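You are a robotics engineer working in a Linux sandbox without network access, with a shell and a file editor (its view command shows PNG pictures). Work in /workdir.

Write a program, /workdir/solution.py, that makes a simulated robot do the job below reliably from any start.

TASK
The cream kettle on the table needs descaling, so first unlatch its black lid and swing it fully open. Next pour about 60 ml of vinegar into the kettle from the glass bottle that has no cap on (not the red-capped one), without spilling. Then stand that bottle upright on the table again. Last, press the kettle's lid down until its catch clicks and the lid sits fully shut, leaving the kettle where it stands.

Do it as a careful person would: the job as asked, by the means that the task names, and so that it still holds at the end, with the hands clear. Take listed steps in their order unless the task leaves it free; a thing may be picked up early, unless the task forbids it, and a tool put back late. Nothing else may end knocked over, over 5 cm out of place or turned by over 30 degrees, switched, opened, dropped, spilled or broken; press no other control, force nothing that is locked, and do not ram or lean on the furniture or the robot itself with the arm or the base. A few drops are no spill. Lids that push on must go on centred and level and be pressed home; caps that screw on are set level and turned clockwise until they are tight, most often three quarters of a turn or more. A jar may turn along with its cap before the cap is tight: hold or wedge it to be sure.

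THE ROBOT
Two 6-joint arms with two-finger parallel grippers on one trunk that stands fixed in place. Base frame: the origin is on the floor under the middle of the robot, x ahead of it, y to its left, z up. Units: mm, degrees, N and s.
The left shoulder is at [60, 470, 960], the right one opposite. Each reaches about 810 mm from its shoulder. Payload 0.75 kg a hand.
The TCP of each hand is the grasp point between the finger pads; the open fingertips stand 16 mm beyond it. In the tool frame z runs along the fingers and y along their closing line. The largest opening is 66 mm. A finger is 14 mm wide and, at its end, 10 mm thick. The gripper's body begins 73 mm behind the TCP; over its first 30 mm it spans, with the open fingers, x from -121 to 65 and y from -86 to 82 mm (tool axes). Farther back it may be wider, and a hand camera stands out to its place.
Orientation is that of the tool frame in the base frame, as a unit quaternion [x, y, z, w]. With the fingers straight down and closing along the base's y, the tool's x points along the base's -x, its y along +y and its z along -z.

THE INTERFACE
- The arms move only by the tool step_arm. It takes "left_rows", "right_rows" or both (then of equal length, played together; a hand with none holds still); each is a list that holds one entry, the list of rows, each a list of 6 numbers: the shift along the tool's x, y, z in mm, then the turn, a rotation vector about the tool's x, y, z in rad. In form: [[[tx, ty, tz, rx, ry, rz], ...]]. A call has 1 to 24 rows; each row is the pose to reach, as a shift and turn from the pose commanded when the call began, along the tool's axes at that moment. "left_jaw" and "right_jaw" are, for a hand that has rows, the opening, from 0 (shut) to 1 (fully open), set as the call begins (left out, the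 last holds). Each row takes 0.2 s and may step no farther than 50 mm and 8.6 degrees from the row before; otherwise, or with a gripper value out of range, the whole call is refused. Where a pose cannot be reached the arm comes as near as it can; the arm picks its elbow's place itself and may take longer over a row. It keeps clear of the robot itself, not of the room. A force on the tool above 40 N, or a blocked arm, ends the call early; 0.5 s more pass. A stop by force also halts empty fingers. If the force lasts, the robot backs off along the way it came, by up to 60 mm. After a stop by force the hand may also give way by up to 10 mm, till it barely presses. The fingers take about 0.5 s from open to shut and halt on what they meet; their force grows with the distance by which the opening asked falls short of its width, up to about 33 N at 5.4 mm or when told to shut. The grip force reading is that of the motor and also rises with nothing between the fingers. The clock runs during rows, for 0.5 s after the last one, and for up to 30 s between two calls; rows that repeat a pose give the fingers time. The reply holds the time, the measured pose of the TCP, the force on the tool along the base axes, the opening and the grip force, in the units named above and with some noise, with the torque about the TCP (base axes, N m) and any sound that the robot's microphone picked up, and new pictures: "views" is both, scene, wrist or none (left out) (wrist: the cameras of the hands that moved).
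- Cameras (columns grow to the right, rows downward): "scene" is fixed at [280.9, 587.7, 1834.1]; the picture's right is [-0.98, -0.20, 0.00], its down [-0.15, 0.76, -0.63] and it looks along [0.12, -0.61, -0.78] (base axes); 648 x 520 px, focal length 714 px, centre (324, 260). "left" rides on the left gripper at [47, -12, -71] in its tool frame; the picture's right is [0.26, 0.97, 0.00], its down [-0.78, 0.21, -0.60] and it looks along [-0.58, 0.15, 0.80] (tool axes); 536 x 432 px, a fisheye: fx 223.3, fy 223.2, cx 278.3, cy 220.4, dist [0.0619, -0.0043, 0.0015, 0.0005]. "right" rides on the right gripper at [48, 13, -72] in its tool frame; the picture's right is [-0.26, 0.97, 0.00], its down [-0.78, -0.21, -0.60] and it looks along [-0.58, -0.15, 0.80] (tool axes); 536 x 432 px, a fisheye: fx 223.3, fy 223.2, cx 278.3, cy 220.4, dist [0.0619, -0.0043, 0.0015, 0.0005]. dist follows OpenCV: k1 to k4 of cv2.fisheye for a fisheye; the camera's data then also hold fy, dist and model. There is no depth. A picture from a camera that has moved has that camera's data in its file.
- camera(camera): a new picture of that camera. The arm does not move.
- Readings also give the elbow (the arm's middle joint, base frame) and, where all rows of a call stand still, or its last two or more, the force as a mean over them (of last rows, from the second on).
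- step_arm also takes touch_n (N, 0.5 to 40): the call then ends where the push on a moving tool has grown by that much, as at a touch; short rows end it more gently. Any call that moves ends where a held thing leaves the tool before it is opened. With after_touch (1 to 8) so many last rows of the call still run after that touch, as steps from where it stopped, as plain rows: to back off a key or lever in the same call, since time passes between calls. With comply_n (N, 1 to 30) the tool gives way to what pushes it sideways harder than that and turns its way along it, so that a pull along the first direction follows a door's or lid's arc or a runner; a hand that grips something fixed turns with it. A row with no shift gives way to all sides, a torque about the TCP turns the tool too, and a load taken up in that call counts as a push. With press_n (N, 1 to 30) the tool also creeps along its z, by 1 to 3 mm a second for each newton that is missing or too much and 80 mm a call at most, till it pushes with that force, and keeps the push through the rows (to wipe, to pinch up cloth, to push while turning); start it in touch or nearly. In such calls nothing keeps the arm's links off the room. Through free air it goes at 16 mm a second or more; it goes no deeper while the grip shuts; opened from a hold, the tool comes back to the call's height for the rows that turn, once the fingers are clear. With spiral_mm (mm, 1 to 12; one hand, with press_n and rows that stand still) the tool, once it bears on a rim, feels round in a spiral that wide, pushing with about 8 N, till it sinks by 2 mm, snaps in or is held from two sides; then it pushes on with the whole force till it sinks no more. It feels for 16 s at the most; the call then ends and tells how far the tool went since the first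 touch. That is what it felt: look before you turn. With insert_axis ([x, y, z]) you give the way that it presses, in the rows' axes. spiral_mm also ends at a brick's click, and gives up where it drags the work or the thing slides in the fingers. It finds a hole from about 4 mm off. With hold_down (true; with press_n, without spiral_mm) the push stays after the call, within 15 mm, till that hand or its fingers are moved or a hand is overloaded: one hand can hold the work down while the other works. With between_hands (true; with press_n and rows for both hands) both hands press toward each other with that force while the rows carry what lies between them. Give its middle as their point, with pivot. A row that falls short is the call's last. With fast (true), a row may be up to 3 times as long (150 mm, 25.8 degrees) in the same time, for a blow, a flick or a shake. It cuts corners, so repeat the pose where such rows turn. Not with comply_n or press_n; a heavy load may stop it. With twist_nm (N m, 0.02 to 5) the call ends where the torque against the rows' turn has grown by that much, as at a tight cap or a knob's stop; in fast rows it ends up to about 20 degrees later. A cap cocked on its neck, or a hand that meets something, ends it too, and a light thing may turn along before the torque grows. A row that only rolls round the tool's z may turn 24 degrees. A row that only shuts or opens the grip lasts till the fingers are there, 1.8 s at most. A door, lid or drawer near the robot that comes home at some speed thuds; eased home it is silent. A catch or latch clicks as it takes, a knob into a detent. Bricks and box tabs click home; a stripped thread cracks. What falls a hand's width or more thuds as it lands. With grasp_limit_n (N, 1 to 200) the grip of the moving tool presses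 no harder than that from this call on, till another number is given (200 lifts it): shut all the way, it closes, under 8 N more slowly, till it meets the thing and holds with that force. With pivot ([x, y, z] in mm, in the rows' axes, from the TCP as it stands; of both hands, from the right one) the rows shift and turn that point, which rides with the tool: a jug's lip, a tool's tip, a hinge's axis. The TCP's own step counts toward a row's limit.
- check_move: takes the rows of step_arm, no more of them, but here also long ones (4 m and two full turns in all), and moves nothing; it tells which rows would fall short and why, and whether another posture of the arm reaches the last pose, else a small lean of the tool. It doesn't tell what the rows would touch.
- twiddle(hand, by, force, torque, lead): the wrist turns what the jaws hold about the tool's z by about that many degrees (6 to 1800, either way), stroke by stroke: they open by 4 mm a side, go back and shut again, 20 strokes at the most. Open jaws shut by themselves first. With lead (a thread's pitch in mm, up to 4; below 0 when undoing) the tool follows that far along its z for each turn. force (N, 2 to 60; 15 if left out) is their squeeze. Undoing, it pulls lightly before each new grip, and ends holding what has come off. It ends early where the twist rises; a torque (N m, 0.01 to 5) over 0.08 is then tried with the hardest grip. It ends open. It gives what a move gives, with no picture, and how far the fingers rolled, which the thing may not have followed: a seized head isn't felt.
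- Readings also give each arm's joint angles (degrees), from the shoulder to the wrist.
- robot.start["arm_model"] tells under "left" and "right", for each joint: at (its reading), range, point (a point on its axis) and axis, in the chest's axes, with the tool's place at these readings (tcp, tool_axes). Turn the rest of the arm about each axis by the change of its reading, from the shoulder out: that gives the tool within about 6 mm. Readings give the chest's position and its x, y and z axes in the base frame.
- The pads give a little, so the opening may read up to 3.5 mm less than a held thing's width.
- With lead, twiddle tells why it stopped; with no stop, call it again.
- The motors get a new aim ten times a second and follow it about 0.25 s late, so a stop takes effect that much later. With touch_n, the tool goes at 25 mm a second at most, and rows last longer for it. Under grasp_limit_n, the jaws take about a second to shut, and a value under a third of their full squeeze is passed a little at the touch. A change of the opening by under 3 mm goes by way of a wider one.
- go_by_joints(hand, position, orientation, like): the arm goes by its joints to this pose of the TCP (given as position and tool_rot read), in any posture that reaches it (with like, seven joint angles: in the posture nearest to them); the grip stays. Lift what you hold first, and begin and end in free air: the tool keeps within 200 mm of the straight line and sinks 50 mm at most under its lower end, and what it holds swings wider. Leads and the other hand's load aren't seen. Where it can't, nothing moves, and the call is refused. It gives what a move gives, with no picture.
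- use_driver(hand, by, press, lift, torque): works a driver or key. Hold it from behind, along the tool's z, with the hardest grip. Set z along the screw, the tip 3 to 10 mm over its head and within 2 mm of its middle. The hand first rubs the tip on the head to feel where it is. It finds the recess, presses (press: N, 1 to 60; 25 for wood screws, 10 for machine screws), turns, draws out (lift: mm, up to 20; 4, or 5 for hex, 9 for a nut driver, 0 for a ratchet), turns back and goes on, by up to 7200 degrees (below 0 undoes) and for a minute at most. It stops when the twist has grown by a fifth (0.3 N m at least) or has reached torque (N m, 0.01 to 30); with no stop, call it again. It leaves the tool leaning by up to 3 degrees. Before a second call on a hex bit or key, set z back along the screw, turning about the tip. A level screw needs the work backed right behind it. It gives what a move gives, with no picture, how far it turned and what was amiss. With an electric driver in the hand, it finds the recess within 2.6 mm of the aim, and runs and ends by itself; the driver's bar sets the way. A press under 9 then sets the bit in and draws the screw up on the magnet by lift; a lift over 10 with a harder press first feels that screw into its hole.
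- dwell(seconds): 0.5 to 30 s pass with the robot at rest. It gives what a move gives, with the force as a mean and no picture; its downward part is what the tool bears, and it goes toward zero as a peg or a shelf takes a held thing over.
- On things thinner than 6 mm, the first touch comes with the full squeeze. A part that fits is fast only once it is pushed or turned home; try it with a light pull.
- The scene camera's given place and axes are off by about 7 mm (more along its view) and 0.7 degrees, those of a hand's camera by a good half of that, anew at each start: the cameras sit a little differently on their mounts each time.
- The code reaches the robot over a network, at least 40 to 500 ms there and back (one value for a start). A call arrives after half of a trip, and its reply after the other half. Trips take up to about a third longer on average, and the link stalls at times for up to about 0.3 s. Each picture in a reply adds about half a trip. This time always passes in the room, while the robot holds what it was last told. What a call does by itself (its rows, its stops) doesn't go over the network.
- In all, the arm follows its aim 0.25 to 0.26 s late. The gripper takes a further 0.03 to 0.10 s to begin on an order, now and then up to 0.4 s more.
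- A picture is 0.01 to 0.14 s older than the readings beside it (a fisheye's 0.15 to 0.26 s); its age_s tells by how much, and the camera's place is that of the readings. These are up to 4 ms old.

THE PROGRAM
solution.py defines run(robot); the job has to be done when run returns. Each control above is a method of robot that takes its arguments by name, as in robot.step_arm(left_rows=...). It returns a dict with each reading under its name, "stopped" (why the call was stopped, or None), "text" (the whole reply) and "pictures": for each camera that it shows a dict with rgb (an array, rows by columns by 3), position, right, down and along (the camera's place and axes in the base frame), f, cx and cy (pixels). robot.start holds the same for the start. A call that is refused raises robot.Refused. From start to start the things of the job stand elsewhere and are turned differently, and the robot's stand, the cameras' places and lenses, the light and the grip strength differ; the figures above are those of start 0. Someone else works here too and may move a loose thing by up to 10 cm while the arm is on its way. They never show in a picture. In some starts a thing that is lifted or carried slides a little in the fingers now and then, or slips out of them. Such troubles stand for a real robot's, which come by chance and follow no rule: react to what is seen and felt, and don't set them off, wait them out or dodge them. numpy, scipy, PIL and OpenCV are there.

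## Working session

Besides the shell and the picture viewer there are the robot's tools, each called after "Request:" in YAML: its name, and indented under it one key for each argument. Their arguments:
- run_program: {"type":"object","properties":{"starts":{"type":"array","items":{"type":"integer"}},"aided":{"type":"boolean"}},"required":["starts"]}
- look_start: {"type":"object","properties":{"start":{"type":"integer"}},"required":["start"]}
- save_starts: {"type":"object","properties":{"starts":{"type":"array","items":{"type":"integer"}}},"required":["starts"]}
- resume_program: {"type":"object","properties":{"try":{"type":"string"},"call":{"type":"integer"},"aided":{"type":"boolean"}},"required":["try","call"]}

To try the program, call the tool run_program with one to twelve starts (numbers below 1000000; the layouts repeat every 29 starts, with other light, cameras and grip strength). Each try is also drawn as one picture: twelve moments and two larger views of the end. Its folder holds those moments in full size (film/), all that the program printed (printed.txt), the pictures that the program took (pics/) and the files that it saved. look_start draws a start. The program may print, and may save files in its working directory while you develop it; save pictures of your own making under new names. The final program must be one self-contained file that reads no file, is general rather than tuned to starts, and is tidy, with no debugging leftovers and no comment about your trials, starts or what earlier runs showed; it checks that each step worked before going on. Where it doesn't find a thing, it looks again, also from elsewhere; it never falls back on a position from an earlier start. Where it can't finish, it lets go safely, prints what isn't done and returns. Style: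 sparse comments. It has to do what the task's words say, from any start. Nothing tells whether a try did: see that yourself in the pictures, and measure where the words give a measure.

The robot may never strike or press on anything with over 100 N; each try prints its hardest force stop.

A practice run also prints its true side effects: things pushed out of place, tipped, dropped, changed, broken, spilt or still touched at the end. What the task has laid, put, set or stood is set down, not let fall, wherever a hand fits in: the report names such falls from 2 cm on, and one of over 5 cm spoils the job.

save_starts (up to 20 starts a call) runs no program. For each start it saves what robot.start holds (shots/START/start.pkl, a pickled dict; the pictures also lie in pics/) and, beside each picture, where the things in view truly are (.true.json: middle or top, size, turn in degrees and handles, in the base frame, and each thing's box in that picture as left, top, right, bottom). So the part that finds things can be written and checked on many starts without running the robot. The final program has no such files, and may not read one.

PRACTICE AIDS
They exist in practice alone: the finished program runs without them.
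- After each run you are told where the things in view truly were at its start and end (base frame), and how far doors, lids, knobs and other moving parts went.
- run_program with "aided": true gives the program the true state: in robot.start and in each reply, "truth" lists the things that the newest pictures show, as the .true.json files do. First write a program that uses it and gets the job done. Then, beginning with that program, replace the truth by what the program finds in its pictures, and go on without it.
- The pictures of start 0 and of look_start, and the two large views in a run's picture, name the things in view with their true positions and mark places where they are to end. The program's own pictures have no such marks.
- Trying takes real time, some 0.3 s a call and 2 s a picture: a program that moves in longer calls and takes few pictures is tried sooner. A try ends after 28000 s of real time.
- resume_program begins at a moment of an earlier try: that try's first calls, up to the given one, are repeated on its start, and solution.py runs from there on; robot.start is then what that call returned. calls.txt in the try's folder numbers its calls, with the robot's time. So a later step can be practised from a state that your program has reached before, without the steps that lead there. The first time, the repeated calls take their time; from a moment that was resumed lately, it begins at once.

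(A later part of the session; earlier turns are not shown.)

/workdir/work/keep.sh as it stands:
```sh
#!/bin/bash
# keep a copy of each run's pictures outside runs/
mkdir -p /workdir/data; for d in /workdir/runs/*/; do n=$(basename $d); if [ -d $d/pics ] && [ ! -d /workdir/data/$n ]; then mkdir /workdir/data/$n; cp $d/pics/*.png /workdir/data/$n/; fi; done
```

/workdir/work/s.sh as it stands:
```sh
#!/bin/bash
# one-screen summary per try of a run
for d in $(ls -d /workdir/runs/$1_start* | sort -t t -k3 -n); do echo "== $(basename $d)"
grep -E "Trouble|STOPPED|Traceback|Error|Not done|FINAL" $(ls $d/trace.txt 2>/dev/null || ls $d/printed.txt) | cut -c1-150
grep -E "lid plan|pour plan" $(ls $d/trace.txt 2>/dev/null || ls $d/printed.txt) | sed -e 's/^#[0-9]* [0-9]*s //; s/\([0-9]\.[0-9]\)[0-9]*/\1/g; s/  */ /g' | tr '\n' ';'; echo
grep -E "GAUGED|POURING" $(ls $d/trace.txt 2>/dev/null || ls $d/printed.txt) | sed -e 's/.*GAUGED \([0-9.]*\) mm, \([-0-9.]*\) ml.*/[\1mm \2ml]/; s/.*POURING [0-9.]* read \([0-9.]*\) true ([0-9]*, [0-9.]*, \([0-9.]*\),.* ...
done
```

```bash
cd /workdir; work/keep.sh; work/s.sh 023
```

```text
== 023_start14
#188 497s STOPPED stopped in row 2 (left hand): the force on the tool passed its limit at 40 N (the readings are from after the stop); the commanded p
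#200 527s FINAL scene level 54.2 (0.71) from 81.9: 63 ml
lid plan 15.6 left (170, 80, 0);pour plan (100, -90, 260) [ 59. 22. 83. -90. -36. 82.] 10.1;lid plan 15.4 left (180, 80, 0);
[82.7mm 0.0ml] 83.78(84.2) [77.8mm 11.2ml] 86.9(87.5) [54.0mm 65.4ml] 
== 023_start15
#39 111s Trouble: the lid did not stay open
#238 672s FINAL scene level 55.9 (0.70) from 80.5: 56 ml
lid plan 19.2 right (90, 15, 180);lid plan 31.1 right (90, 15, 180);pour plan (240, -90, 350) [ 62. 23. 64. 42. 21. -42.] 5.6;lid plan 17.9 right (90, 15, 180);
[81.7mm 0.0ml] 84.05(84.2) [77.3mm 9.8ml] 87.17(87.15) [56.5mm 57.1ml] 
== 023_start16
#185 565s Trouble: the lid is not as it was left
#222 686s FINAL scene level 49.3 (0.59) from 82.7: 76 ml
lid plan 13.5 left (90, 15, 180);pour plan (280, -90, 350) [ 73. 6. 88. 70. 27. -74.] 4.7;lid plan 12.1 left (90, 15, 180);lid plan 15.6 right (110, 20, 180);
[79.6mm 0.0ml] 83.53(84.5) [76.4mm 7.2ml] 87.35(87.5) [56.1mm 53.5ml] 87.83(88.5) [51.8mm 63.3ml] 
== 023_start17
#186 475s FINAL scene level 57.6 (0.79) from 82.7: 57 ml
lid plan 15.8 left (220, 70, 180);pour plan (120, -90, 280) [ 58. 22. 78. -99. -29. 93.] 3.5;lid plan 15.1 left (210, 70, 180);
[81.4mm 0.0ml] 83.6(85.5) [67.9mm 30.7ml] 85.33(87.5) [57.1mm 55.3ml] 
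== 023_start18
#42 116s Trouble: the lid did not stay open
#50 173s Trouble: the lid is not as it was left
#276 767s FINAL scene level 57.4 (0.74) from 82.6: 57 ml
lid plan 9.9 right (90, 25, 180);lid plan 10.9 right (100, 25, 180);pour plan (180, -90, 260) [ 54. -3. 117. -73. -32. 62.] 3.5;lid plan 9.5 right (90, 20, 180);
[81.5mm 0.0ml] 84.05(85.5) [67.5mm 31.8ml] 84.6(85.5) [65.7mm 35.9ml] 86.26(87.5) [55.7mm 58.6ml] 
== 023_start19
#188 512s FINAL scene level 56.0 (0.79) from 82.8: 61 ml
lid plan 16.9 left (310, 20, 180);pour plan (100, -90, 240) [ 57. 18. 93. -77. -31. 67.] 9.7;lid plan 15.8 left (310, 25, 180);
[79.1mm 0.0ml] 83.51(83.5) [78.1mm 2.4ml] 87.63(87.5) [54.2mm 56.7ml] 
```

```bash
cd /workdir; cat work/p.sh; grep -vE "^#[0-9]+ [0-9]+s run" runs/023_start15/trace.txt | sed -n 1,60p | cut -c1-250
```

```text
#!/bin/bash
# compact view of a run's trace: p.sh RUN width from to [all]
d=/workdir/runs/$1; f=$(ls $d/trace.txt 2>/dev/null || ls $d/printed.txt)
awk -v a=${3:-0} -v b=${4:-9999} '/^#/{n=substr($1,2)+0} n>=a && n<=b' $f | { [ -n "$5" ] && cat || grep -v " run \(left\|right\) "; } | sed -e 's/share [0-9.]* //; s/  */ /g; s/\.0,/,/g; s/\.0\]/]/g; s/-0\. /0 /g; s/ 0\. / 0 /g; s/ 0\. / 0 /g' | cut -c1-${2:-200}
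#1 0s STEP locate
#2 0s FIT locate Kettle merit 0.67 share 0.68 support 113 x [ 0.   1.8  9.6 -0.4 -0.1  0.2 -0.5  0.6  0.  -0. ] setting -0.0 lid -0.0 [484.0, 77.0, 918.0] -71.0 0 [558.0, -151.0, 911.0] 0
#2 0s FIT locate Bottle merit 0.74 share 0.74 support 85 x [ 0.2 -0.1  0.8 -0.  -0.   0.1  0.   0.9 -0.  -0. ] setting 80.5 lid -0.0 [484.0, 77.0, 918.0] -71.0 0 [558.0, -151.0, 911.0] 0
#2 0s STEP open_lid
#2 0s lid plan 19.24803999895562 right (90, 15, 180)
#7 51s FIT sight Kettle merit 0.57 share 0.58 support 75 x [-0.4 12.3 -6.2 -4.9 -2.4 -2.6  5.3  2.5  0.1 -0. ] setting -0.0 lid -0.0 [484.0, 77.0, 918.0] -71.0 0 [558.0, -151.0, 911.0] 0
#8 51s FIT sight Kettle merit 0.45 share 0.56 support 60 x [ -2.4   3.1   3.9  -0.3  -0.9   1.9 -12.2   6.    0.   -0. ] setting -0.0 lid -0.0 [484.0, 77.0, 918.0] -71.0 0 [558.0, -151.0, 911.0] 0
#10 57s FIT track Kettle merit 0.40 share 0.50 support 52 x [-0.   1.2 -0.2  0.  -0.   0.4 -0.   0.  -0.  -0. ] setting -0.0 lid -0.0 [484.0, 77.0, 918.0] -71.0 0 [558.0, -151.0, 911.0] 0
#12 61s FIT track Kettle merit 0.40 share 0.52 support 48 x [-0.1 -1.1  0.8  0.2 -0.1 -0.4 -0.  -0.  -0.  -0. ] setting -0.0 lid -0.0 [484.0, 77.0, 918.0] -71.0 0 [558.0, -151.0, 911.0] 0
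#15 65s FIT track Kettle merit 0.39 share 0.49 support 41 x [ 1.3 -0.7 -0.7  0.2  0.4  0.   0.  -0.  -0.   0. ] setting 0.0 lid -0.0 [484.0, 77.0, 918.0] -71.0 0 [558.0, -151.0, 911.0] 0
#18 73s FIT watch Kettle merit 0.60 share 0.60 support 80 x [-0.2  0.4  0.1 -0.2 -0.2  0.3 -0.  -0.  -0.  -2.7] setting 9.6 lid 10.9 [484.0, 77.0, 918.0] -71.0 0 [558.0, -151.0, 911.0] 0
#18 73s swung 12 seen 9.6 dragged [ 0.6 -1.2 -0.3] 23.4 10.9 [[484.0, 77.0, 918.0], -71.0, 0]
#20 77s FIT watch Kettle merit 0.52 share 0.52 support 71 x [ 0.3  0.2 -0.7 -1.  -0.2  1.  -0.   0.  -0.  -0.6] setting 21.7 lid 22.0 [484.0, 77.0, 918.0] -71.0 0 [558.0, -151.0, 911.0] 0
#20 77s swung 22 seen 21.7 dragged [ 0.6 -4.5  0.2] 23.4 22.0 [[484.0, 77.0, 918.0], -71.0, 0]
#22 80s FIT watch Kettle merit 0.61 share 0.61 support 82 x [-0.1 -0.8 -0.4  0.4 -0.5  0.1  0.   0.  -0.  -0.4] setting 34.2 lid 33.5 [485.0, 78.0, 918.0] -71.0 0 [558.0, -151.0, 911.0] 0
#22 80s swung 35 seen 34.2 dragged [ 1.7 -3.   0.2] 23.4 33.5 [[485.0, 78.0, 918.0], -71.0, 0]
#24 84s FIT watch Kettle merit 0.61 share 0.61 support 81 x [-0.2 -0.8 -0.9  0.4 -0.2  0.   0.  -0.  -0.  -2.8] setting 44.4 lid 43.2 [485.0, 77.0, 918.0] -71.0 0 [558.0, -151.0, 911.0] 0
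#24 84s swung 47 seen 44.4 dragged [ 2.3 -1.3  0.9] 23.4 43.2 [[485.0, 77.0, 918.0], -71.0, 0]
#26 88s FIT watch Kettle merit 0.59 share 0.59 support 76 x [ 0.  -0.3 -0.4  0.  -0.1  0.5  0.   0.  -0.  -3.2] setting 51.6 lid 51.9 [485.0, 77.0, 918.0] -71.0 0 [558.0, -151.0, 911.0] 0
#26 88s swung 55 seen 51.6 dragged [ 2.5 -1.5  1.2] 23.3 51.9 [[485.0, 77.0, 918.0], -71.0, 0]
#28 92s FIT watch Kettle merit 0.58 share 0.58 support 73 x [ 0.4 -0.4 -0.6  0.2 -0.  -1.6  0.   0.   0.  -0.3] setting 62.8 lid 61.7 [486.0, 78.0, 919.0] -71.0 1 [558.0, -151.0, 911.0] 0
#28 92s swung 63 seen 62.8 dragged [2.2 0.9 1.8] 23.2 61.7 [[486.0, 78.0, 919.0], -71.0, 1]
#30 95s FIT watch Kettle merit 0.57 share 0.57 support 72 x [ 0.9  0.2  0.4 -0.1 -0.   0.1 -0.   0.  -0.  -0.8] setting 73.6 lid 71.6 [485.0, 78.0, 919.0] -71.0 0 [558.0, -151.0, 911.0] 0
#30 95s swung 74 seen 73.6 dragged [1.3 0.5 1.4] 22.8 71.6 [[485.0, 78.0, 919.0], -71.0, 0]
#32 99s FIT watch Kettle merit 0.62 share 0.62 support 82 x [ 0.4 -0.1 -0.1 -0.1 -0.1  0.1 -0.   0.  -0.   1.6] setting 83.6 lid 82.0 [485.0, 79.0, 918.0] -72.0 0 [558.0, -151.0, 911.0] 0
#32 99s swung 82 seen 83.6 dragged [1.1 0.2 1.4] 22.8 82.0 [[485.0, 79.0, 918.0], -72.0, 0]
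#34 104s HEARD ['heard: click']
#34 104s let go [-0.   0.4  0.1]
#36 106s FIT watch Kettle merit 0.61 share 0.61 support 75 x [-0.   0.4  0.8 -0.1  0.4  0.4 -0.   0.  -0.  -2.5] setting -2.5 lid -0.0 [485.0, 78.0, 918.0] -72.0 0 [558.0, -151.0, 911.0] 0
#39 111s FIT watch Kettle merit 0.60 share 0.60 support 75 x [-0.2  0.   0.3  0.   0.2  0.   0.  -0.  -0.  -2.1] setting -2.1 lid -0.0 [485.0, 78.0, 918.0] -72.0 0 [558.0, -151.0, 911.0] 0
#39 111s Trouble: the lid did not stay open
#39 111s STEP recover
#43 132s STEP locate
#44 132s FIT locate Kettle merit 0.66 share 0.67 support 113 x [-0.   1.8  9.9 -0.4 -0.1  0.1 -0.5  0.5  0.  -0. ] setting -0.0 lid -0.0 [485.0, 78.0, 918.0] -72.0 0 [558.0, -151.0, 911.0] 0
#44 132s FIT locate Bottle merit 0.74 share 0.74 support 85 x [ 0.2 -0.1  0.8 -0.  -0.   0.1  0.   0.9 -0.  -0. ] setting 80.5 lid -0.0 [485.0, 78.0, 918.0] -72.0 0 [558.0, -151.0, 911.0] 0
#44 132s STEP open_lid
#44 132s lid plan 31.153593745395632 right (90, 15, 180)
#49 181s FIT sight Kettle merit 0.57 share 0.59 support 75 x [-0.5 12.5 -6.1 -4.8 -2.4 -2.6  5.8  2.8  0.  -0. ] setting -0.0 lid -0.0 [485.0, 78.0, 918.0] -72.0 0 [558.0, -151.0, 911.0] 0
#50 181s FIT sight Kettle merit 0.47 share 0.58 support 62 x [ -2.4   3.1   3.8  -0.3  -0.9   1.9 -11.9   6.1   0.   -0. ] setting -0.0 lid -0.0 [485.0, 78.0, 918.0] -72.0 0 [558.0, -151.0, 911.0] 0
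#52 188s FIT track Kettle merit 0.40 share 0.50 support 52 x [-0.3  1.3 -0.3  0.1 -0.1  0.4 -0.   0.  -0.  -0. ] setting -0.0 lid -0.0 [485.0, 78.0, 918.0] -72.0 0 [558.0, -151.0, 911.0] 0
#58 195s FIT track Kettle merit 0.40 share 0.52 support 47 x [ 0.7 -1.   1.1  0.2 -0.2 -0.3 -0.  -0.  -0.  -0. ] setting -0.0 lid -0.0 [485.0, 78.0, 918.0] -72.0 0 [558.0, -151.0, 911.0] 0
#61 200s FIT track Kettle merit 0.38 share 0.49 support 39 x [-0.1 -0.9 -0.6  0.1  0.4 -0.   0.  -0.  -0.   0. ] setting 0.0 lid -0.0 [485.0, 78.0, 918.0] -72.0 0 [558.0, -151.0, 911.0] 0
#64 209s FIT watch Kettle merit 0.60 share 0.60 support 80 x [ 0.  -0.1 -0.5 -0.2 -0.   0.3  0.  -0.  -0.  -2.4] setting 9.9 lid 11.3 [485.0, 78.0, 918.0] -72.0 0 [558.0, -151.0, 911.0] 0
#64 209s swung 12 seen 9.9 dragged [ 0.1 -0.5  0.5] 23.7 11.3 [[485.0, 78.0, 918.0], -72.0, 0]
#66 213s FIT watch Kettle merit 0.55 share 0.55 support 73 x [-0.2  0.5  0.1 -0.9 -0.4  1.7 -0.  -0.  -0.   0.4] setting 23.0 lid 23.6 [485.0, 78.0, 918.0] -72.0 0 [558.0, -151.0, 911.0] 0
#66 213s swung 23 seen 23.0 dragged [ 0.9 -4.6 -0. ] 23.7 23.6 [[485.0, 78.0, 918.0], -72.0, 0]
#68 216s FIT watch Kettle merit 0.63 share 0.63 support 86 x [-0.  -0.4 -0.2  0.2 -0.5 -0.1  0.   0.   0.  -1.7] setting 33.9 lid 33.4 [485.0, 79.0, 918.0] -72.0 0 [558.0, -151.0, 911.0] 0
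#68 216s swung 36 seen 33.9 dragged [ 2.1 -3.7 -0.4] 23.7 33.4 [[485.0, 79.0, 918.0], -72.0, 0]
#70 220s FIT watch Kettle merit 0.62 share 0.62 support 82 x [ 0.1  0.3 -0.5  0.1 -0.3 -0.4 -0.  -0.   0.  -2.4] setting 41.9 lid 41.4 [485.0, 78.0, 918.0] -72.0 0 [558.0, -151.0, 911.0] 0
#70 220s swung 44 seen 41.9 dragged [ 2.6 -3.5 -0.2] 23.4 41.4 [[485.0, 78.0, 918.0], -72.0, 0]
#72 224s FIT watch Kettle merit 0.61 share 0.61 support 78 x [ 0.7 -0.6 -1.   0.1  0.2  0.3  0.   0.  -0.  -2.1] setting 50.9 lid 50.8 [485.0, 78.0, 918.0] -72.0 0 [558.0, -151.0, 911.0] 0
#72 224s swung 53 seen 50.9 dragged [ 1.5 -2.9  1. ] 23.3 50.8 [[485.0, 78.0, 918.0], -72.0, 0]
#74 228s FIT watch Kettle merit 0.59 share 0.59 support 73 x [ 0.2 -0.1 -0.5  0.2  0.1 -0.3 -0.   0.   0.  -0.9] setting 61.7 lid 61.5 [485.0, 78.0, 918.0] -72.0 0 [558.0, -151.0, 911.0] 0
#74 228s swung 63 seen 61.7 dragged [ 1.2 -2.1  1.7] 23.3 61.5 [[485.0, 78.0, 918.0], -72.0, 0]
#76 232s FIT watch Kettle merit 0.57 share 0.57 support 73 x [-0.4  0.   0.3  0.1 -0.   0.2  0.  -0.  -0.   0.7] setting 74.5 lid 74.2 [485.0, 78.0, 918.0] -72.0 0 [558.0, -151.0, 911.0] 0
#76 232s swung 74 seen 74.5 dragged [ 1.6 -2.1  1.3] 23.3 74.2 [[485.0, 78.0, 918.0], -72.0, 0]
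#78 235s FIT watch Kettle merit 0.59 share 0.59 support 78 x [-1.7 -0.5 -0.2 -0.4 -0.1  0.2  0.  -0.  -0.   2. ] setting 84.0 lid 82.0 [485.0, 76.0, 918.0] -73.0 0 [558.0, -151.0, 911.0] 0
#78 235s swung 82 seen 84.0 dragged [ 3.6 -2.8  1.3] 23.1 82.0 [[485.0, 76.0, 918.0], -73.0, 0]
#80 240s let go [0.2 0.1 0.1]
#82 242s FIT watch Kettle merit 0.61 share 0.61 support 81 x [-0.4 -1.   0.3  0.  -0.1  0.   0.   0.  -0.   1.5] setting 83.5 lid 81.8 [486.0, 77.0, 918.0] -74.0 0 [558.0, -151.0, 911.0] 0
```

```bash
cd /workdir; grep -vE "^#[0-9]+ [0-9]+s run" runs/023_start18/trace.txt | sed -n 1,60p | cut -c1-250
```

```text
#1 0s STEP locate
#2 0s FIT locate Kettle merit 0.73 share 0.74 support 121 x [ -0.2  -4.3 -11.8  -0.2   0.1  -0.2   0.    0.2   0.   -0. ] setting -0.0 lid -0.0 [439.0, -27.0, 918.0] -13.0 0 [303.0, -283.0, 911.0] 0
#2 0s FIT locate Bottle merit 0.74 share 0.74 support 84 x [-0.2 -0.5  0.6 -0.   0.  -0.1  0.6  1.2 -0.   1.3] setting 81.8 lid -0.0 [439.0, -27.0, 918.0] -13.0 0 [303.0, -283.0, 911.0] 0
#2 0s STEP open_lid
#2 0s lid plan 9.919108793958427 right (90, 25, 180)
#7 49s FIT sight Kettle merit 0.60 share 0.63 support 99 x [-0.5 15.7  7.1 -5.1  1.9 -4.2  2.8  5.3  0.2 -0. ] setting -0.0 lid -0.0 [439.0, -27.0, 918.0] -13.0 0 [303.0, -283.0, 911.0] 0
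#8 49s FIT sight Kettle merit 0.36 share 0.44 support 50 x [ -2.3  -2.6   4.2   1.2  -0.2  -0.5   5.5 -10.1  -0.2   0. ] setting 0.0 lid -0.0 [439.0, -27.0, 918.0] -13.0 0 [303.0, -283.0, 911.0] 0
#10 55s FIT track Kettle merit 0.35 share 0.43 support 45 x [-0.1  1.1 -0.5  0.1  0.1  0.1 -0.   0.  -0.  -0. ] setting -0.0 lid -0.0 [439.0, -27.0, 918.0] -13.0 0 [303.0, -283.0, 911.0] 0
#12 58s FIT track Kettle merit 0.34 share 0.43 support 38 x [-0.1  0.6 -0.3  0.   0.4  0.  -0.   0.  -0.   0. ] setting 0.0 lid -0.0 [439.0, -27.0, 918.0] -13.0 0 [303.0, -283.0, 911.0] 0
#14 61s FIT track Kettle merit 0.34 share 0.42 support 28 x [ 1.1  0.1 -0.  -0.1 -1.3 -0.3 -0.  -0.  -0.   0. ] setting 0.0 lid -0.0 [439.0, -27.0, 918.0] -13.0 0 [303.0, -283.0, 911.0] 0
#17 68s FIT watch Kettle merit 0.58 share 0.58 support 95 x [ 0.3 -0.3  0.2  0.3 -0.2  0.1 -0.   0.  -0.  -1. ] setting 11.2 lid 11.6 [438.0, -27.0, 918.0] -13.0 0 [303.0, -283.0, 911.0] 0
#17 68s swung 12 seen 11.2 dragged [ 0.1  0.7 -0.3] 23.4 11.6 [[438.0, -27.0, 918.0], -13.0, 0]
#19 72s FIT watch Kettle merit 0.58 share 0.58 support 97 x [ 0.8 -0.2 -0.4 -0.1  0.2 -0.7 -0.   0.   0.  -0.5] setting 23.2 lid 23.1 [438.0, -27.0, 918.0] -13.0 0 [303.0, -283.0, 911.0] 0
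#19 72s swung 24 seen 23.2 dragged [-1.   1.6  0.2] 23.4 23.1 [[438.0, -27.0, 918.0], -13.0, 0]
#21 76s FIT watch Kettle merit 0.58 share 0.58 support 97 x [ 0.2 -0.2 -0.4  0.   0.2 -0.4 -0.   0.   0.  -0.2] setting 35.6 lid 34.6 [438.0, -27.0, 918.0] -13.0 0 [303.0, -283.0, 911.0] 0
#21 76s swung 36 seen 35.6 dragged [-1.6  2.2  0.8] 23.2 34.6 [[438.0, -27.0, 918.0], -13.0, 0]
#23 79s FIT watch Kettle merit 0.57 share 0.57 support 98 x [ 0.  -0.2 -0.1  0.   0.1 -0.2  0.   0.   0.   0.6] setting 48.8 lid 46.0 [438.0, -27.0, 918.0] -13.0 0 [303.0, -283.0, 911.0] 0
#23 79s swung 48 seen 48.8 dragged [-1.8  2.6  0.9] 23.2 46.0 [[438.0, -27.0, 918.0], -13.0, 0]
#25 83s FIT watch Kettle merit 0.56 share 0.56 support 100 x [-0.2  0.5 -0.  -0.2  0.   0.1  0.  -0.  -0.  -0.9] setting 60.4 lid 56.6 [438.0, -27.0, 918.0] -13.0 0 [303.0, -283.0, 911.0] 0
#25 83s swung 61 seen 60.4 dragged [-1.6  1.6  1. ] 23.2 56.6 [[438.0, -27.0, 918.0], -13.0, 0]
#27 87s FIT watch Kettle merit 0.56 share 0.56 support 101 x [-0.5 -0.1  0.1 -0.1  0.1  0.3  0.   0.  -0.  -1.7] setting 71.5 lid 67.3 [438.0, -28.0, 918.0] -13.0 0 [303.0, -283.0, 911.0] 0
#27 87s swung 73 seen 71.5 dragged [-1.3  1.2  1. ] 23.2 67.3 [[438.0, -28.0, 918.0], -13.0, 0]
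#29 91s FIT watch Kettle merit 0.54 share 0.54 support 106 x [-0.1 -0.   0.1  0.1 -0.2  0.4  0.  -0.  -0.  -1.5] setting 77.2 lid 73.2 [438.0, -28.0, 918.0] -13.0 0 [303.0, -283.0, 911.0] 0
#29 91s swung 79 seen 77.2 dragged [-0.8  1.   0.7] 23.1 73.2 [[438.0, -28.0, 918.0], -13.0, 0]
#31 94s FIT watch Kettle merit 0.53 share 0.53 support 92 x [-0.7  0.6  0.6 -0.1 -0.7  1.1  0.  -0.  -0.  -2.5] setting 79.5 lid 81.3 [438.0, -28.0, 918.0] -13.0 0 [303.0, -283.0, 911.0] 0
#31 94s swung 82 seen 79.5 dragged [ 1.4 -0.9 -0.7] 23.1 81.3 [[438.0, -28.0, 918.0], -13.0, 0]
#33 99s FIT watch Kettle merit 0.53 share 0.53 support 100 x [-2.3  2.  -0.1  0.1 -0.3 -1.9  0.  -0.   0.  -3.3] setting 78.7 lid 82.0 [440.0, -29.0, 918.0] -11.0 0 [303.0, -283.0, 911.0] 0
#33 99s swung 82 seen 78.7 dragged [ 4.4 -0.7 -1. ] 22.9 82.0 [[440.0, -29.0, 918.0], -11.0, 0]
#35 103s FIT watch Kettle merit 0.53 share 0.55 support 97 x [-3.8  4.5 -0.9  0.3  0.2 -5.3  0.  -0.   0.  -0.4] setting 81.6 lid 82.0 [444.0, -32.0, 918.0] -6.0 0 [303.0, -283.0, 911.0] 0
#35 103s swung 82 seen 81.6 dragged [7.9 1.2 0.1] 22.3 82.0 [[444.0, -32.0, 918.0], -6.0, 0]
#37 108s let go [ 0.4 -2.1 -0.1]
#39 110s FIT watch Kettle merit 0.57 share 0.57 support 101 x [-0.4  1.6  0.1  0.2  0.3 -1.9  0.  -0.   0.   0.2] setting 82.2 lid 81.9 [444.0, -33.0, 918.0] -4.0 0 [303.0, -283.0, 911.0] 0
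#42 116s FIT watch Kettle merit 0.57 share 0.58 support 85 x [-0.1  0.7  1.1  0.1  0.2 -0.4  0.  -0.   0.  -5. ] setting -5.0 lid 81.9 [444.0, -33.0, 918.0] -4.0 0 [303.0, -283.0, 911.0] 0
#42 116s Trouble: the lid did not stay open
#42 116s STEP recover
#46 134s STEP locate
#47 134s FIT locate Kettle merit 0.61 share 0.61 support 99 x [ -0.4  -4.  -11.1  -0.2   0.1  -0.2  -0.1   0.3  -0.   -0. ] setting -0.0 lid 81.9 [444.0, -33.0, 918.0] -4.0 0 [303.0, -283.0, 911.0] 0
#47 134s FIT locate Bottle merit 0.71 share 0.71 support 80 x [-0.2 -0.5  0.6 -0.   0.  -0.1  0.5  1.3 -0.   1.3] setting 81.8 lid 81.9 [444.0, -33.0, 918.0] -4.0 0 [303.0, -283.0, 911.0] 0
#47 134s STEP open_lid
#47 134s lid plan 10.98023913395248 right (100, 25, 180)
#50 173s FIT sight Kettle merit 0.53 share 0.55 support 88 x [ 1.9 15.7  6.4 -4.8  2.4 -2.6  8.7  3.4  0.1  0. ] setting 0.0 lid 81.9 [444.0, -33.0, 918.0] -4.0 0 [303.0, -283.0, 911.0] 0
#50 173s Trouble: the lid is not as it was left
#50 173s STEP recover
#52 185s STEP locate
#53 185s FIT locate Kettle merit 0.61 share 0.62 support 115 x [  0.6  -4.4 -11.5  -0.1  -0.4   0.5   0.5  -0.   -0.    0. ] setting 82.0 lid 81.9 [444.0, -33.0, 918.0] -4.0 0 [303.0, -283.0, 911.0] 0
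#53 185s FIT locate Bottle merit 0.71 share 0.71 support 81 x [-0.2 -0.5  0.7 -0.   0.  -0.1  0.5  1.3 -0.   1.3] setting 81.8 lid 81.9 [444.0, -33.0, 918.0] -4.0 0 [303.0, -283.0, 911.0] 0
#53 185s STEP take_bottle
#56 216s FIT sight Bottle merit 0.59 share 0.59 support 65 x [-1.5  2.3  1.5 -0.8  1.2 -0.1  7.1 -6.7 -0.   0. ] setting 80.5 lid 81.9 [444.0, -33.0, 918.0] -4.0 0 [303.0, -283.0, 911.0] 0
#58 220s FIT track Bottle merit 0.52 share 0.52 support 44 x [-4.3  0.   2.  -0.2 -0.7  0.7 -0.  -0.   0.   0. ] setting 80.5 lid 81.9 [444.0, -33.0, 918.0] -4.0 0 [303.0, -283.0, 911.0] 0
#60 223s FIT track Bottle merit 0.43 share 0.44 support 35 x [-1.5 -1.5  0.9  0.3 -0.1 -0.3 -0.  -0.  -0.   0. ] setting 80.5 lid 81.9 [444.0, -33.0, 918.0] -4.0 0 [303.0, -283.0, 911.0] 0
#62 225s FIT track Bottle merit 0.40 share 0.42 support 33 x [-0.9 -0.2  0.9  0.1 -0.1 -0.5 -0.  -0.  -0.   0. ] setting 80.5 lid 81.9 [444.0, -33.0, 918.0] -4.0 0 [303.0, -283.0, 911.0] 0
#66 229s FIT track Bottle merit 0.44 share 0.47 support 35 x [-1.1 -0.8 -0.5 -0.1  0.2  0.5 -0.   0.  -0.   0. ] setting 80.5 lid 81.9 [444.0, -33.0, 918.0] -4.0 0 [303.0, -283.0, 911.0] 0
#68 233s FIT load Bottle merit 0.37 share 0.40 support 29 x [ 0.3  0.   0.1  0.  -0.1 -0.1  0.  -0.   0.   0. ] setting -1.0 lid 81.9 [444.0, -33.0, 918.0] -4.0 0 [305.0, -283.0, 912.0] 0
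#70 237s FIT load Bottle merit 0.44 share 0.47 support 34 x [-0.8  0.1 -0.1  0.   0.2  0.   0.  -0.   0.   0. ] setting -1.0 lid 81.9 [444.0, -33.0, 918.0] -4.0 0 [298.0, -281.0, 977.0] 1
#70 237s slid [ 1.5 -0.   1.6  0.  -1.5 -0. ] in all [0. 0. 0. 0. 0. 0.] 56.1
#70 237s STEP gauge
#72 244s FIT load Bottle merit 0.44 share 0.47 support 34 x [ 0.9 -0.  -0.  -0.  -0.1 -0.  -0.   0.  -0.   0. ] setting -1.0 lid 81.9 [444.0, -33.0, 918.0] -4.0 0 [317.0, -146.0, 1071.0] 1
#72 244s slid [-1.3  0.  -0.4  0.   0.6  0. ] in all [0. 0. 0. 0. 0. 0.] 56.1
#75 255s level steps 0.591 0.204 0.12
#75 255s FIT gauge Bottle merit 0.67 share 0.68 support 52 x [ 14.7  -7.1 -18.6   1.9  -0.9  -0.   -0.    0.   -0.    0. ] setting 81.5 lid 81.9 [444.0, -33.0, 918.0] -4.0 0 [317.0, -145.0, 1075.0] 1
```

```bash
cd /workdir; awk '{n=substr($1,2)+0} n>=160' runs/023_start16/trace.txt | cut -c1-250
```

```text
#160 483s run right 3 at [ 431.4 -254.5  937.4] err [ 1.9 -1.5  5.1] q [ 29.  10. 146.  -2. -56.  -2.] trim [ 0.1 -0.3 -0.2  0.2 -0.4  0.3] F [4.  0.2 5.7] open 57.3
#161 485s run right 1 at [ 429.6 -253.1  933.9] err [ 0.1 -0.1  1.6] q [ 29.  10. 146.  -3. -55.  -1.] trim [ 0.1 -0.1 -0.2  0.3 -0.5  0.2] F [0.1 3.4 1.7] open 57.3
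#162 486s run right 4 at [ 430.5 -254.1  922.3] err [ 1.  -1.1  2. ] q [ 29.  13. 146.  -2. -59.  -1.] trim [ 0.1 -0.1 -0.2  0.1 -0.2  0.2] F [2.2 0.9 5.9] open 57.3
#163 487s run right 1 at [ 428.9 -252.4  918.1] err [-0.6  0.6  0.8] q [ 29.  14. 146.  -3. -59.  -1.] trim [ 0.1 -0.1 -0.2  0.1 -0.2  0.2] F [-0.5  2.3  6.1] open 57.3
#164 488s run right 1 at [ 429.7 -254.4  914.2] err [ 0.2 -1.4 -0.1] q [ 29.  14. 146.  -2. -59.  -1.] trim [ 0.1 -0.1 -0.2  0.1 -0.2  0.2] F [-1.7 -2.5  5.5] open 57.3
#165 489s run right 1 at [ 429.6 -254.2  911.3] err [ 0.1 -1.2  0. ] q [ 29.  15. 146.  -2. -60.  -2.] trim [ 0.1 -0.1 -0.2  0.1 -0.2  0.2] F [-1.5 -3.2  5.8] open 57.3
#166 490s run right 1 at [ 428.3 -252.5  908.5] err [-1.2  0.5  0.2] q [ 29.  16. 146.  -3. -61.  -1.] trim [ 0.1 -0.1 -0.2  0.1 -0.2  0.2] F [-6.1 -1.5  6.6] open 57.3
#167 491s run right 1 at [ 428.8 -253.   905.8] err [-0.7  0.   0.5] q [ 29.  16. 146.  -3. -61.  -2.] trim [ 0.1 -0.1 -0.2  0.1 -0.2  0.2] F [-8.3 -2.3  6.9] open 57.3
#168 492s run right 1 at [ 430.2 -253.3  903.6] err [ 0.7 -0.3  1.3] q [ 29.  17. 146.  -3. -62.  -1.] trim [ 0.1 -0.1 -0.2  0.1 -0.2  0.2] F [-6.7 -4.7  6.5] open 57.3
#169 493s run right 1 at [ 430.2 -253.3  900.5] err [ 0.7 -0.3  1.2] q [ 29.  18. 146.  -3. -63.  -1.] trim [ 0.1 -0.1 -0.2  0.1 -0.2  0.2] F [-6.5 -4.1  6.5] open 57.3
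#170 494s run right 1 at [ 430.8 -253.2  900.3] err [ 1.3 -0.2  4. ] q [ 29.  18. 146.  -2. -64.  -1.] trim [ 0.1 -0.1 -0.2  0.1 -0.2  0.2] F [-7.5 -4.6  9.8] open 57.3
#171 495s run right 1 at [ 431.5 -252.8  900.2] err [2.  0.2 6.9] q [ 29.  19. 146.  -2. -65.  -1.] trim [ 0.1 -0.1 -0.2  0.1 -0.2  0.2] F [-6.8 -4.1 11.5] open 57.3
#171 495s set down -7 [ 2.   0.2 -0.1] [-6.8 -4.1 11.5] {'name': 'vinegar bottle', 'centre': [421.0, -238.0, 912.0], 'size': [58.0, 58.0, 183.0], 'yaw': 60.0, 'tilt': 0, 'foot_top_z': [820.0, 1003.0]}
#172 497s run right 1 at [ 431.6 -252.8  900.3] err [0.1 0.  0.1] q [ 29.  19. 146.  -2. -65.  -1.] trim [ 0.2  0.3  0.1 -0.1 -0.4  0.3] F [ 2.2  0.9 -3.9] open 57.3
#174 500s run right 3 at [ 399.6 -270.7  900.4] err [-2.4  0.1 -6.1] q [ 29.  16. 153.  -2. -68.  -2.] trim [-0.  -0.2 -0.  -0.3 -0.2  0.4] F [  7.1   4.6 -12.7] open 66.1
#175 502s run right 5 at [ 352.8 -298.6  907.6] err [-0.8  0.4 -3.2] q [ 28.  10. 164.  -3. -72.  -2.] trim [-0.  -0.5 -0.  -0.2 -0.2  0.3] F [  6.1   6.2 -14.7] open 66.1
#176 502s FIT track Bottle merit 0.66 share 0.67 support 56 x [ 6.   3.6 -0.8 -0.8  0.   0.4  0.  -0.  -0.   0. ] setting 51.8 lid 81.8 [319.0, 92.0, 918.0] -87.0 0 [421.0, -238.0, 911.0] 0
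#179 517s run right 54 at [ 297.7 -471.3 1163.5] err [-2.9 -1.6  4.5] q [ -0. -20.  90.  -0. 109.   0.] trim [ 0.1 -0.1  0.1 -0.1 -0.3  0.1] F [ -8.   -1.1 -10.8] open 66.1
#179 517s STEP locate
#180 517s FIT locate Kettle merit 0.37 share 0.37 support 66 x [ -0.1  -3.7 -11.    0.5   0.   -0.1   0.5  -0.5   0.   -0. ] setting -0.0 lid 81.8 [319.0, 92.0, 918.0] -87.0 0 [421.0, -238.0, 911.0] 0
#180 517s FIT locate Bottle merit 0.63 share 0.63 support 71 x [ 0.2 -0.   1.9 -0.   0.  -0.  -0.7  1.3 -0.  -1.1] setting 50.7 lid 81.8 [319.0, 92.0, 918.0] -87.0 0 [421.0, -238.0, 911.0] 0
#180 517s STEP shut_lid
#180 517s lid plan 12.11087524601126 left (90, 15, 180)
#182 556s run right 34 at [ 482.6 -101.1 1085.1] err [-0.6 -1.8  4. ] q [  23.   41.   41. -120.  -96.   -5.] trim [ 0.1 -0.   0.6  0.1  0.  -0.2] F [-17.5  -7.1  -5.2] open 66.1
#184 565s run left 29 at [ 248.4  118.1 1057.8] err [ 1.6  3.5 -2.8] q [-91.   8. 110.  75.  87.  63.] trim [ 0.2 -0.2  0.1 -0.4 -0.3  0.3] F [-0.2  2.6  4.8] open 48.2
#185 565s FIT sight Kettle merit 0.46 share 0.47 support 74 x [  1.3  10.6   1.3  -3.9  -0.2   3.  -13.9   6.8   0.1   0. ] setting 0.0 lid 81.8 [319.0, 92.0, 918.0] -87.0 0 [421.0, -238.0, 911.0] 0
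#185 565s Trouble: the lid is not as it was left
#185 565s STEP recover
#187 578s run right 34 at [ 299.4 -468.6 1156.6] err [-1.2  1.1 -2.4] q [  0. -19.  91.   0. 109.  -0.] trim [-0.  -0.1  0.4  0.1 -0.1 -0.3] F [11.2  0.4  8.9] open 66.1
#189 587s run left 28 at [ 299.4  469.2 1159.8] err [-0.9 -0.7  1.7] q [  0. -20.  91.  -0. 108.   0.] trim [ 0.1  0.2 -0.  -0.2 -0.   0. ] F [ 0.8 -0.8  6.9] open 48.2
#189 587s STEP locate
#190 587s FIT locate Kettle merit 0.37 share 0.38 support 68 x [ -0.1  -3.8 -11.4   0.5   0.   -0.1   0.5  -0.6   0.   -0. ] setting -0.0 lid 81.8 [319.0, 92.0, 918.0] -87.0 0 [421.0, -238.0, 911.0] 0
#190 587s FIT locate Bottle merit 0.63 share 0.63 support 71 x [ 0.2 -0.   1.9 -0.   0.  -0.  -0.7  1.2 -0.  -1.1] setting 50.7 lid 81.8 [319.0, 92.0, 918.0] -87.0 0 [421.0, -238.0, 911.0] 0
#190 587s STEP shut_lid
#190 587s lid plan 15.688129037689054 right (110, 20, 180)
#192 624s run left 25 at [ 477.8  263.7 1082.6] err [0.7 1.9 2.9] q [  -6.   28.   65.  -58.  105. -157.] trim [-0.   0.3  0.1 -0.2 -0.1  0. ] F [-19.5   2.9  -4.5] open 48.2
#194 634s HEARD ['heard: click']
#194 634s run right 27 at [ 257.1   83.6 1066. ] err [ 1.4 -2.  -2.1] q [ 87.  27.  76. -74.  62. -86.] trim [ 0.  -0.   0.   0.4 -0.1 -0.3] F [ -1.  -18.2  -2.3] open 47.8
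#195 634s FIT sight Kettle merit 0.56 share 0.62 support 68 x [-3.5 -4.1  3.3  2.9  5.6 -5.9  8.  -1.9 -2.4 -0. ] setting -0.0 lid -0.0 [325.0, 80.0, 918.0] -96.0 0 [421.0, -238.0, 911.0] 0
#196 634s FIT sight Kettle merit 0.38 share 0.48 support 50 x [  7.    3.9  -0.2   4.5   2.8   0.2 -10.6   8.   -1.2  -0. ] setting -0.0 lid -0.0 [325.0, 80.0, 918.0] -96.0 0 [421.0, -238.0, 911.0] 0
#197 640s run right 2 at [ 279.8  106.9 1047.3] err [-1.1 -0.7 -0.2] q [ 86.  39.  57. -68.  70. -94.] trim [-0.   0.1 -0.   0.2 -0.2  0. ] F [ -1.8 -22.2  -3.3] open 47.8
#198 640s FIT track Kettle merit 0.38 share 0.48 support 48 x [-2.7  2.4 -0.6 -0.1  0.3  0.   0.   0.  -0.  -0. ] setting -0.0 lid -0.0 [325.0, 80.0, 918.0] -96.0 0 [421.0, -238.0, 911.0] 0
#199 643s run right 3 at [ 301.1  116.5 1040.3] err [-1.2  0.7 -0.4] q [ 83.  42.  53. -67.  69. -96.] trim [-0.1 -0.1  0.3  0.1 -0.4  0.3] F [ -3.8 -23.3  -2.5] open 47.8
#200 643s FIT track Kettle merit 0.37 share 0.48 support 44 x [-0.7 -1.2  1.2  0.  -0.3 -0.6 -0.  -0.  -0.  -0. ] setting -0.0 lid -0.0 [325.0, 80.0, 918.0] -96.0 0 [421.0, -238.0, 911.0] 0
#201 646s run right 3 at [ 321.   119.9 1033.2] err [-0.5  0.4 -0.2] q [ 81.  44.  51. -67.  67. -96.] trim [-0.1 -0.1  0.2  0.  -0.3  0.4] F [ -4.5 -23.8  -1.8] open 47.8
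#202 646s FIT track Kettle merit 0.40 share 0.51 support 43 x [-1.3 -0.  -1.1  0.4  0.2  0.1  0.   0.  -0.   0. ] setting 0.0 lid -0.0 [325.0, 80.0, 918.0] -96.0 0 [421.0, -238.0, 911.0] 0
#203 649s run right 1 at [ 323.6  119.6 1034.7] err [ 0.7 -0.3  0.5] q [ 81.  44.  49. -67.  68. -97.] trim [-0.1 -0.2  0.4  0.  -0.4  0.5] F [ -4.  -26.1  -3.3] open 47.8
#205 653s press 1 [ 325.3  118.4 1034.6] [-1.8  4.3  6.4] -0.0
#206 654s press 2 [ 325.6  118.4 1034.3] [ 0.  14.9  9.3] -0.0
#207 655s press 3 [ 325.7  118.4 1034.2] [-1.2 16.2 11.2] -0.0
#208 656s press 4 [ 325.8  118.4 1034.1] [-1.1  9.5 10.8] -0.0
#209 657s press 5 [ 325.7  118.  1034. ] [-1.5 14.6 13.3] -0.0
#210 658s press 6 [ 325.7  117.9 1033.9] [-2.   9.1 13.8] -0.0
#211 660s run right 1 at [ 325.6  117.7 1034. ] err [-0.1 -0.2  0.1] q [ 81.  44.  52. -70.  67. -94.] trim [-0.1 -0.2  0.4  0.  -0.4  0.5] F [ 1.6 17.9  4.2] open 23.3
#212 662s let go [-0.   0.1 -0.1]
#213 664s run right 4 at [ 301.8  110.5 1039.7] err [ 1.7 -0.9 -4.1] q [ 84.  41.  56. -71.  69. -91.] trim [ 0.  -0.2 -0.   0.2 -0.3  0.1] F [ 5.2 27.1 -1. ] open 56.4
#214 664s FIT watch Kettle merit 0.55 share 0.60 support 62 x [ 0.3 -0.2 -0.1 -0.3 -0.3  0.8  0.   0.  -0.  -0.8] setting -0.8 lid -0.0 [325.0, 81.0, 918.0] -96.0 0 [421.0, -238.0, 911.0] 0
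#215 668s run right 3 at [ 271.3  102.  1049.9] err [ 1.3 -0.7 -2.1] q [ 87.  38.  60. -71.  72. -90.] trim [ 0.1 -0.2 -0.2  0.2 -0.3  0. ] F [ 2.6 26.1 -1.1] open 56.4
#216 669s run right 1 at [ 261.7   99.8 1052. ] err [-0.5 -0.  -1.4] q [ 88.  37.  61. -71.  73. -90.] trim [ 0.  -0.2 -0.3  0.2 -0.2 -0.1] F [ 2.  25.7 -0.4] open 56.4
#217 669s FIT watch Kettle merit 0.59 share 0.64 support 67 x [ 0.5 -0.3 -0.6  0.1  0.   0.1  0.   0.  -0.  -0.8] setting -0.8 lid -0.0 [325.0, 81.0, 918.0] -96.0 0 [421.0, -238.0, 911.0] 0
#217 669s STEP leave
#219 678s run left 25 at [ 302.1  469.5 1155.1] err [ 1.8 -0.4 -3. ] q [ -0. -19.  91.  -0. 109.  -0.] trim [-0.1  0.1 -0.  -0.1  0.  -0. ] F [12.6 -0.5  9.2] open 48.2
#221 686s run right 28 at [ 301.  -467.8 1161.5] err [0.4 1.9 2.5] q [  0. -19.  90.   0. 109.  -0.] trim [-0.1 -0.2 -0.1  0.1 -0.3  0.1] F [11.4  0.9  8.1] open 56.4
#221 686s Done; poured about 63 ml.
#222 686s level steps 0.622 0.139 0.0
#222 686s level steps 0.736 0.123 0.0
#222 686s FIT final Bottle merit 0.59 share 0.59 support 48 x [-0.   0.4 -0.6 -0.1  0.  -0.1  0.1 -0.1  0.   0. ] setting 49.3 lid -0.0 [325.0, 81.0, 918.0] -96.0 0 [421.0, -238.0, 911.0] 0
#222 686s FINAL scene level 49.3 (0.59) from 82.7: 76 ml
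```

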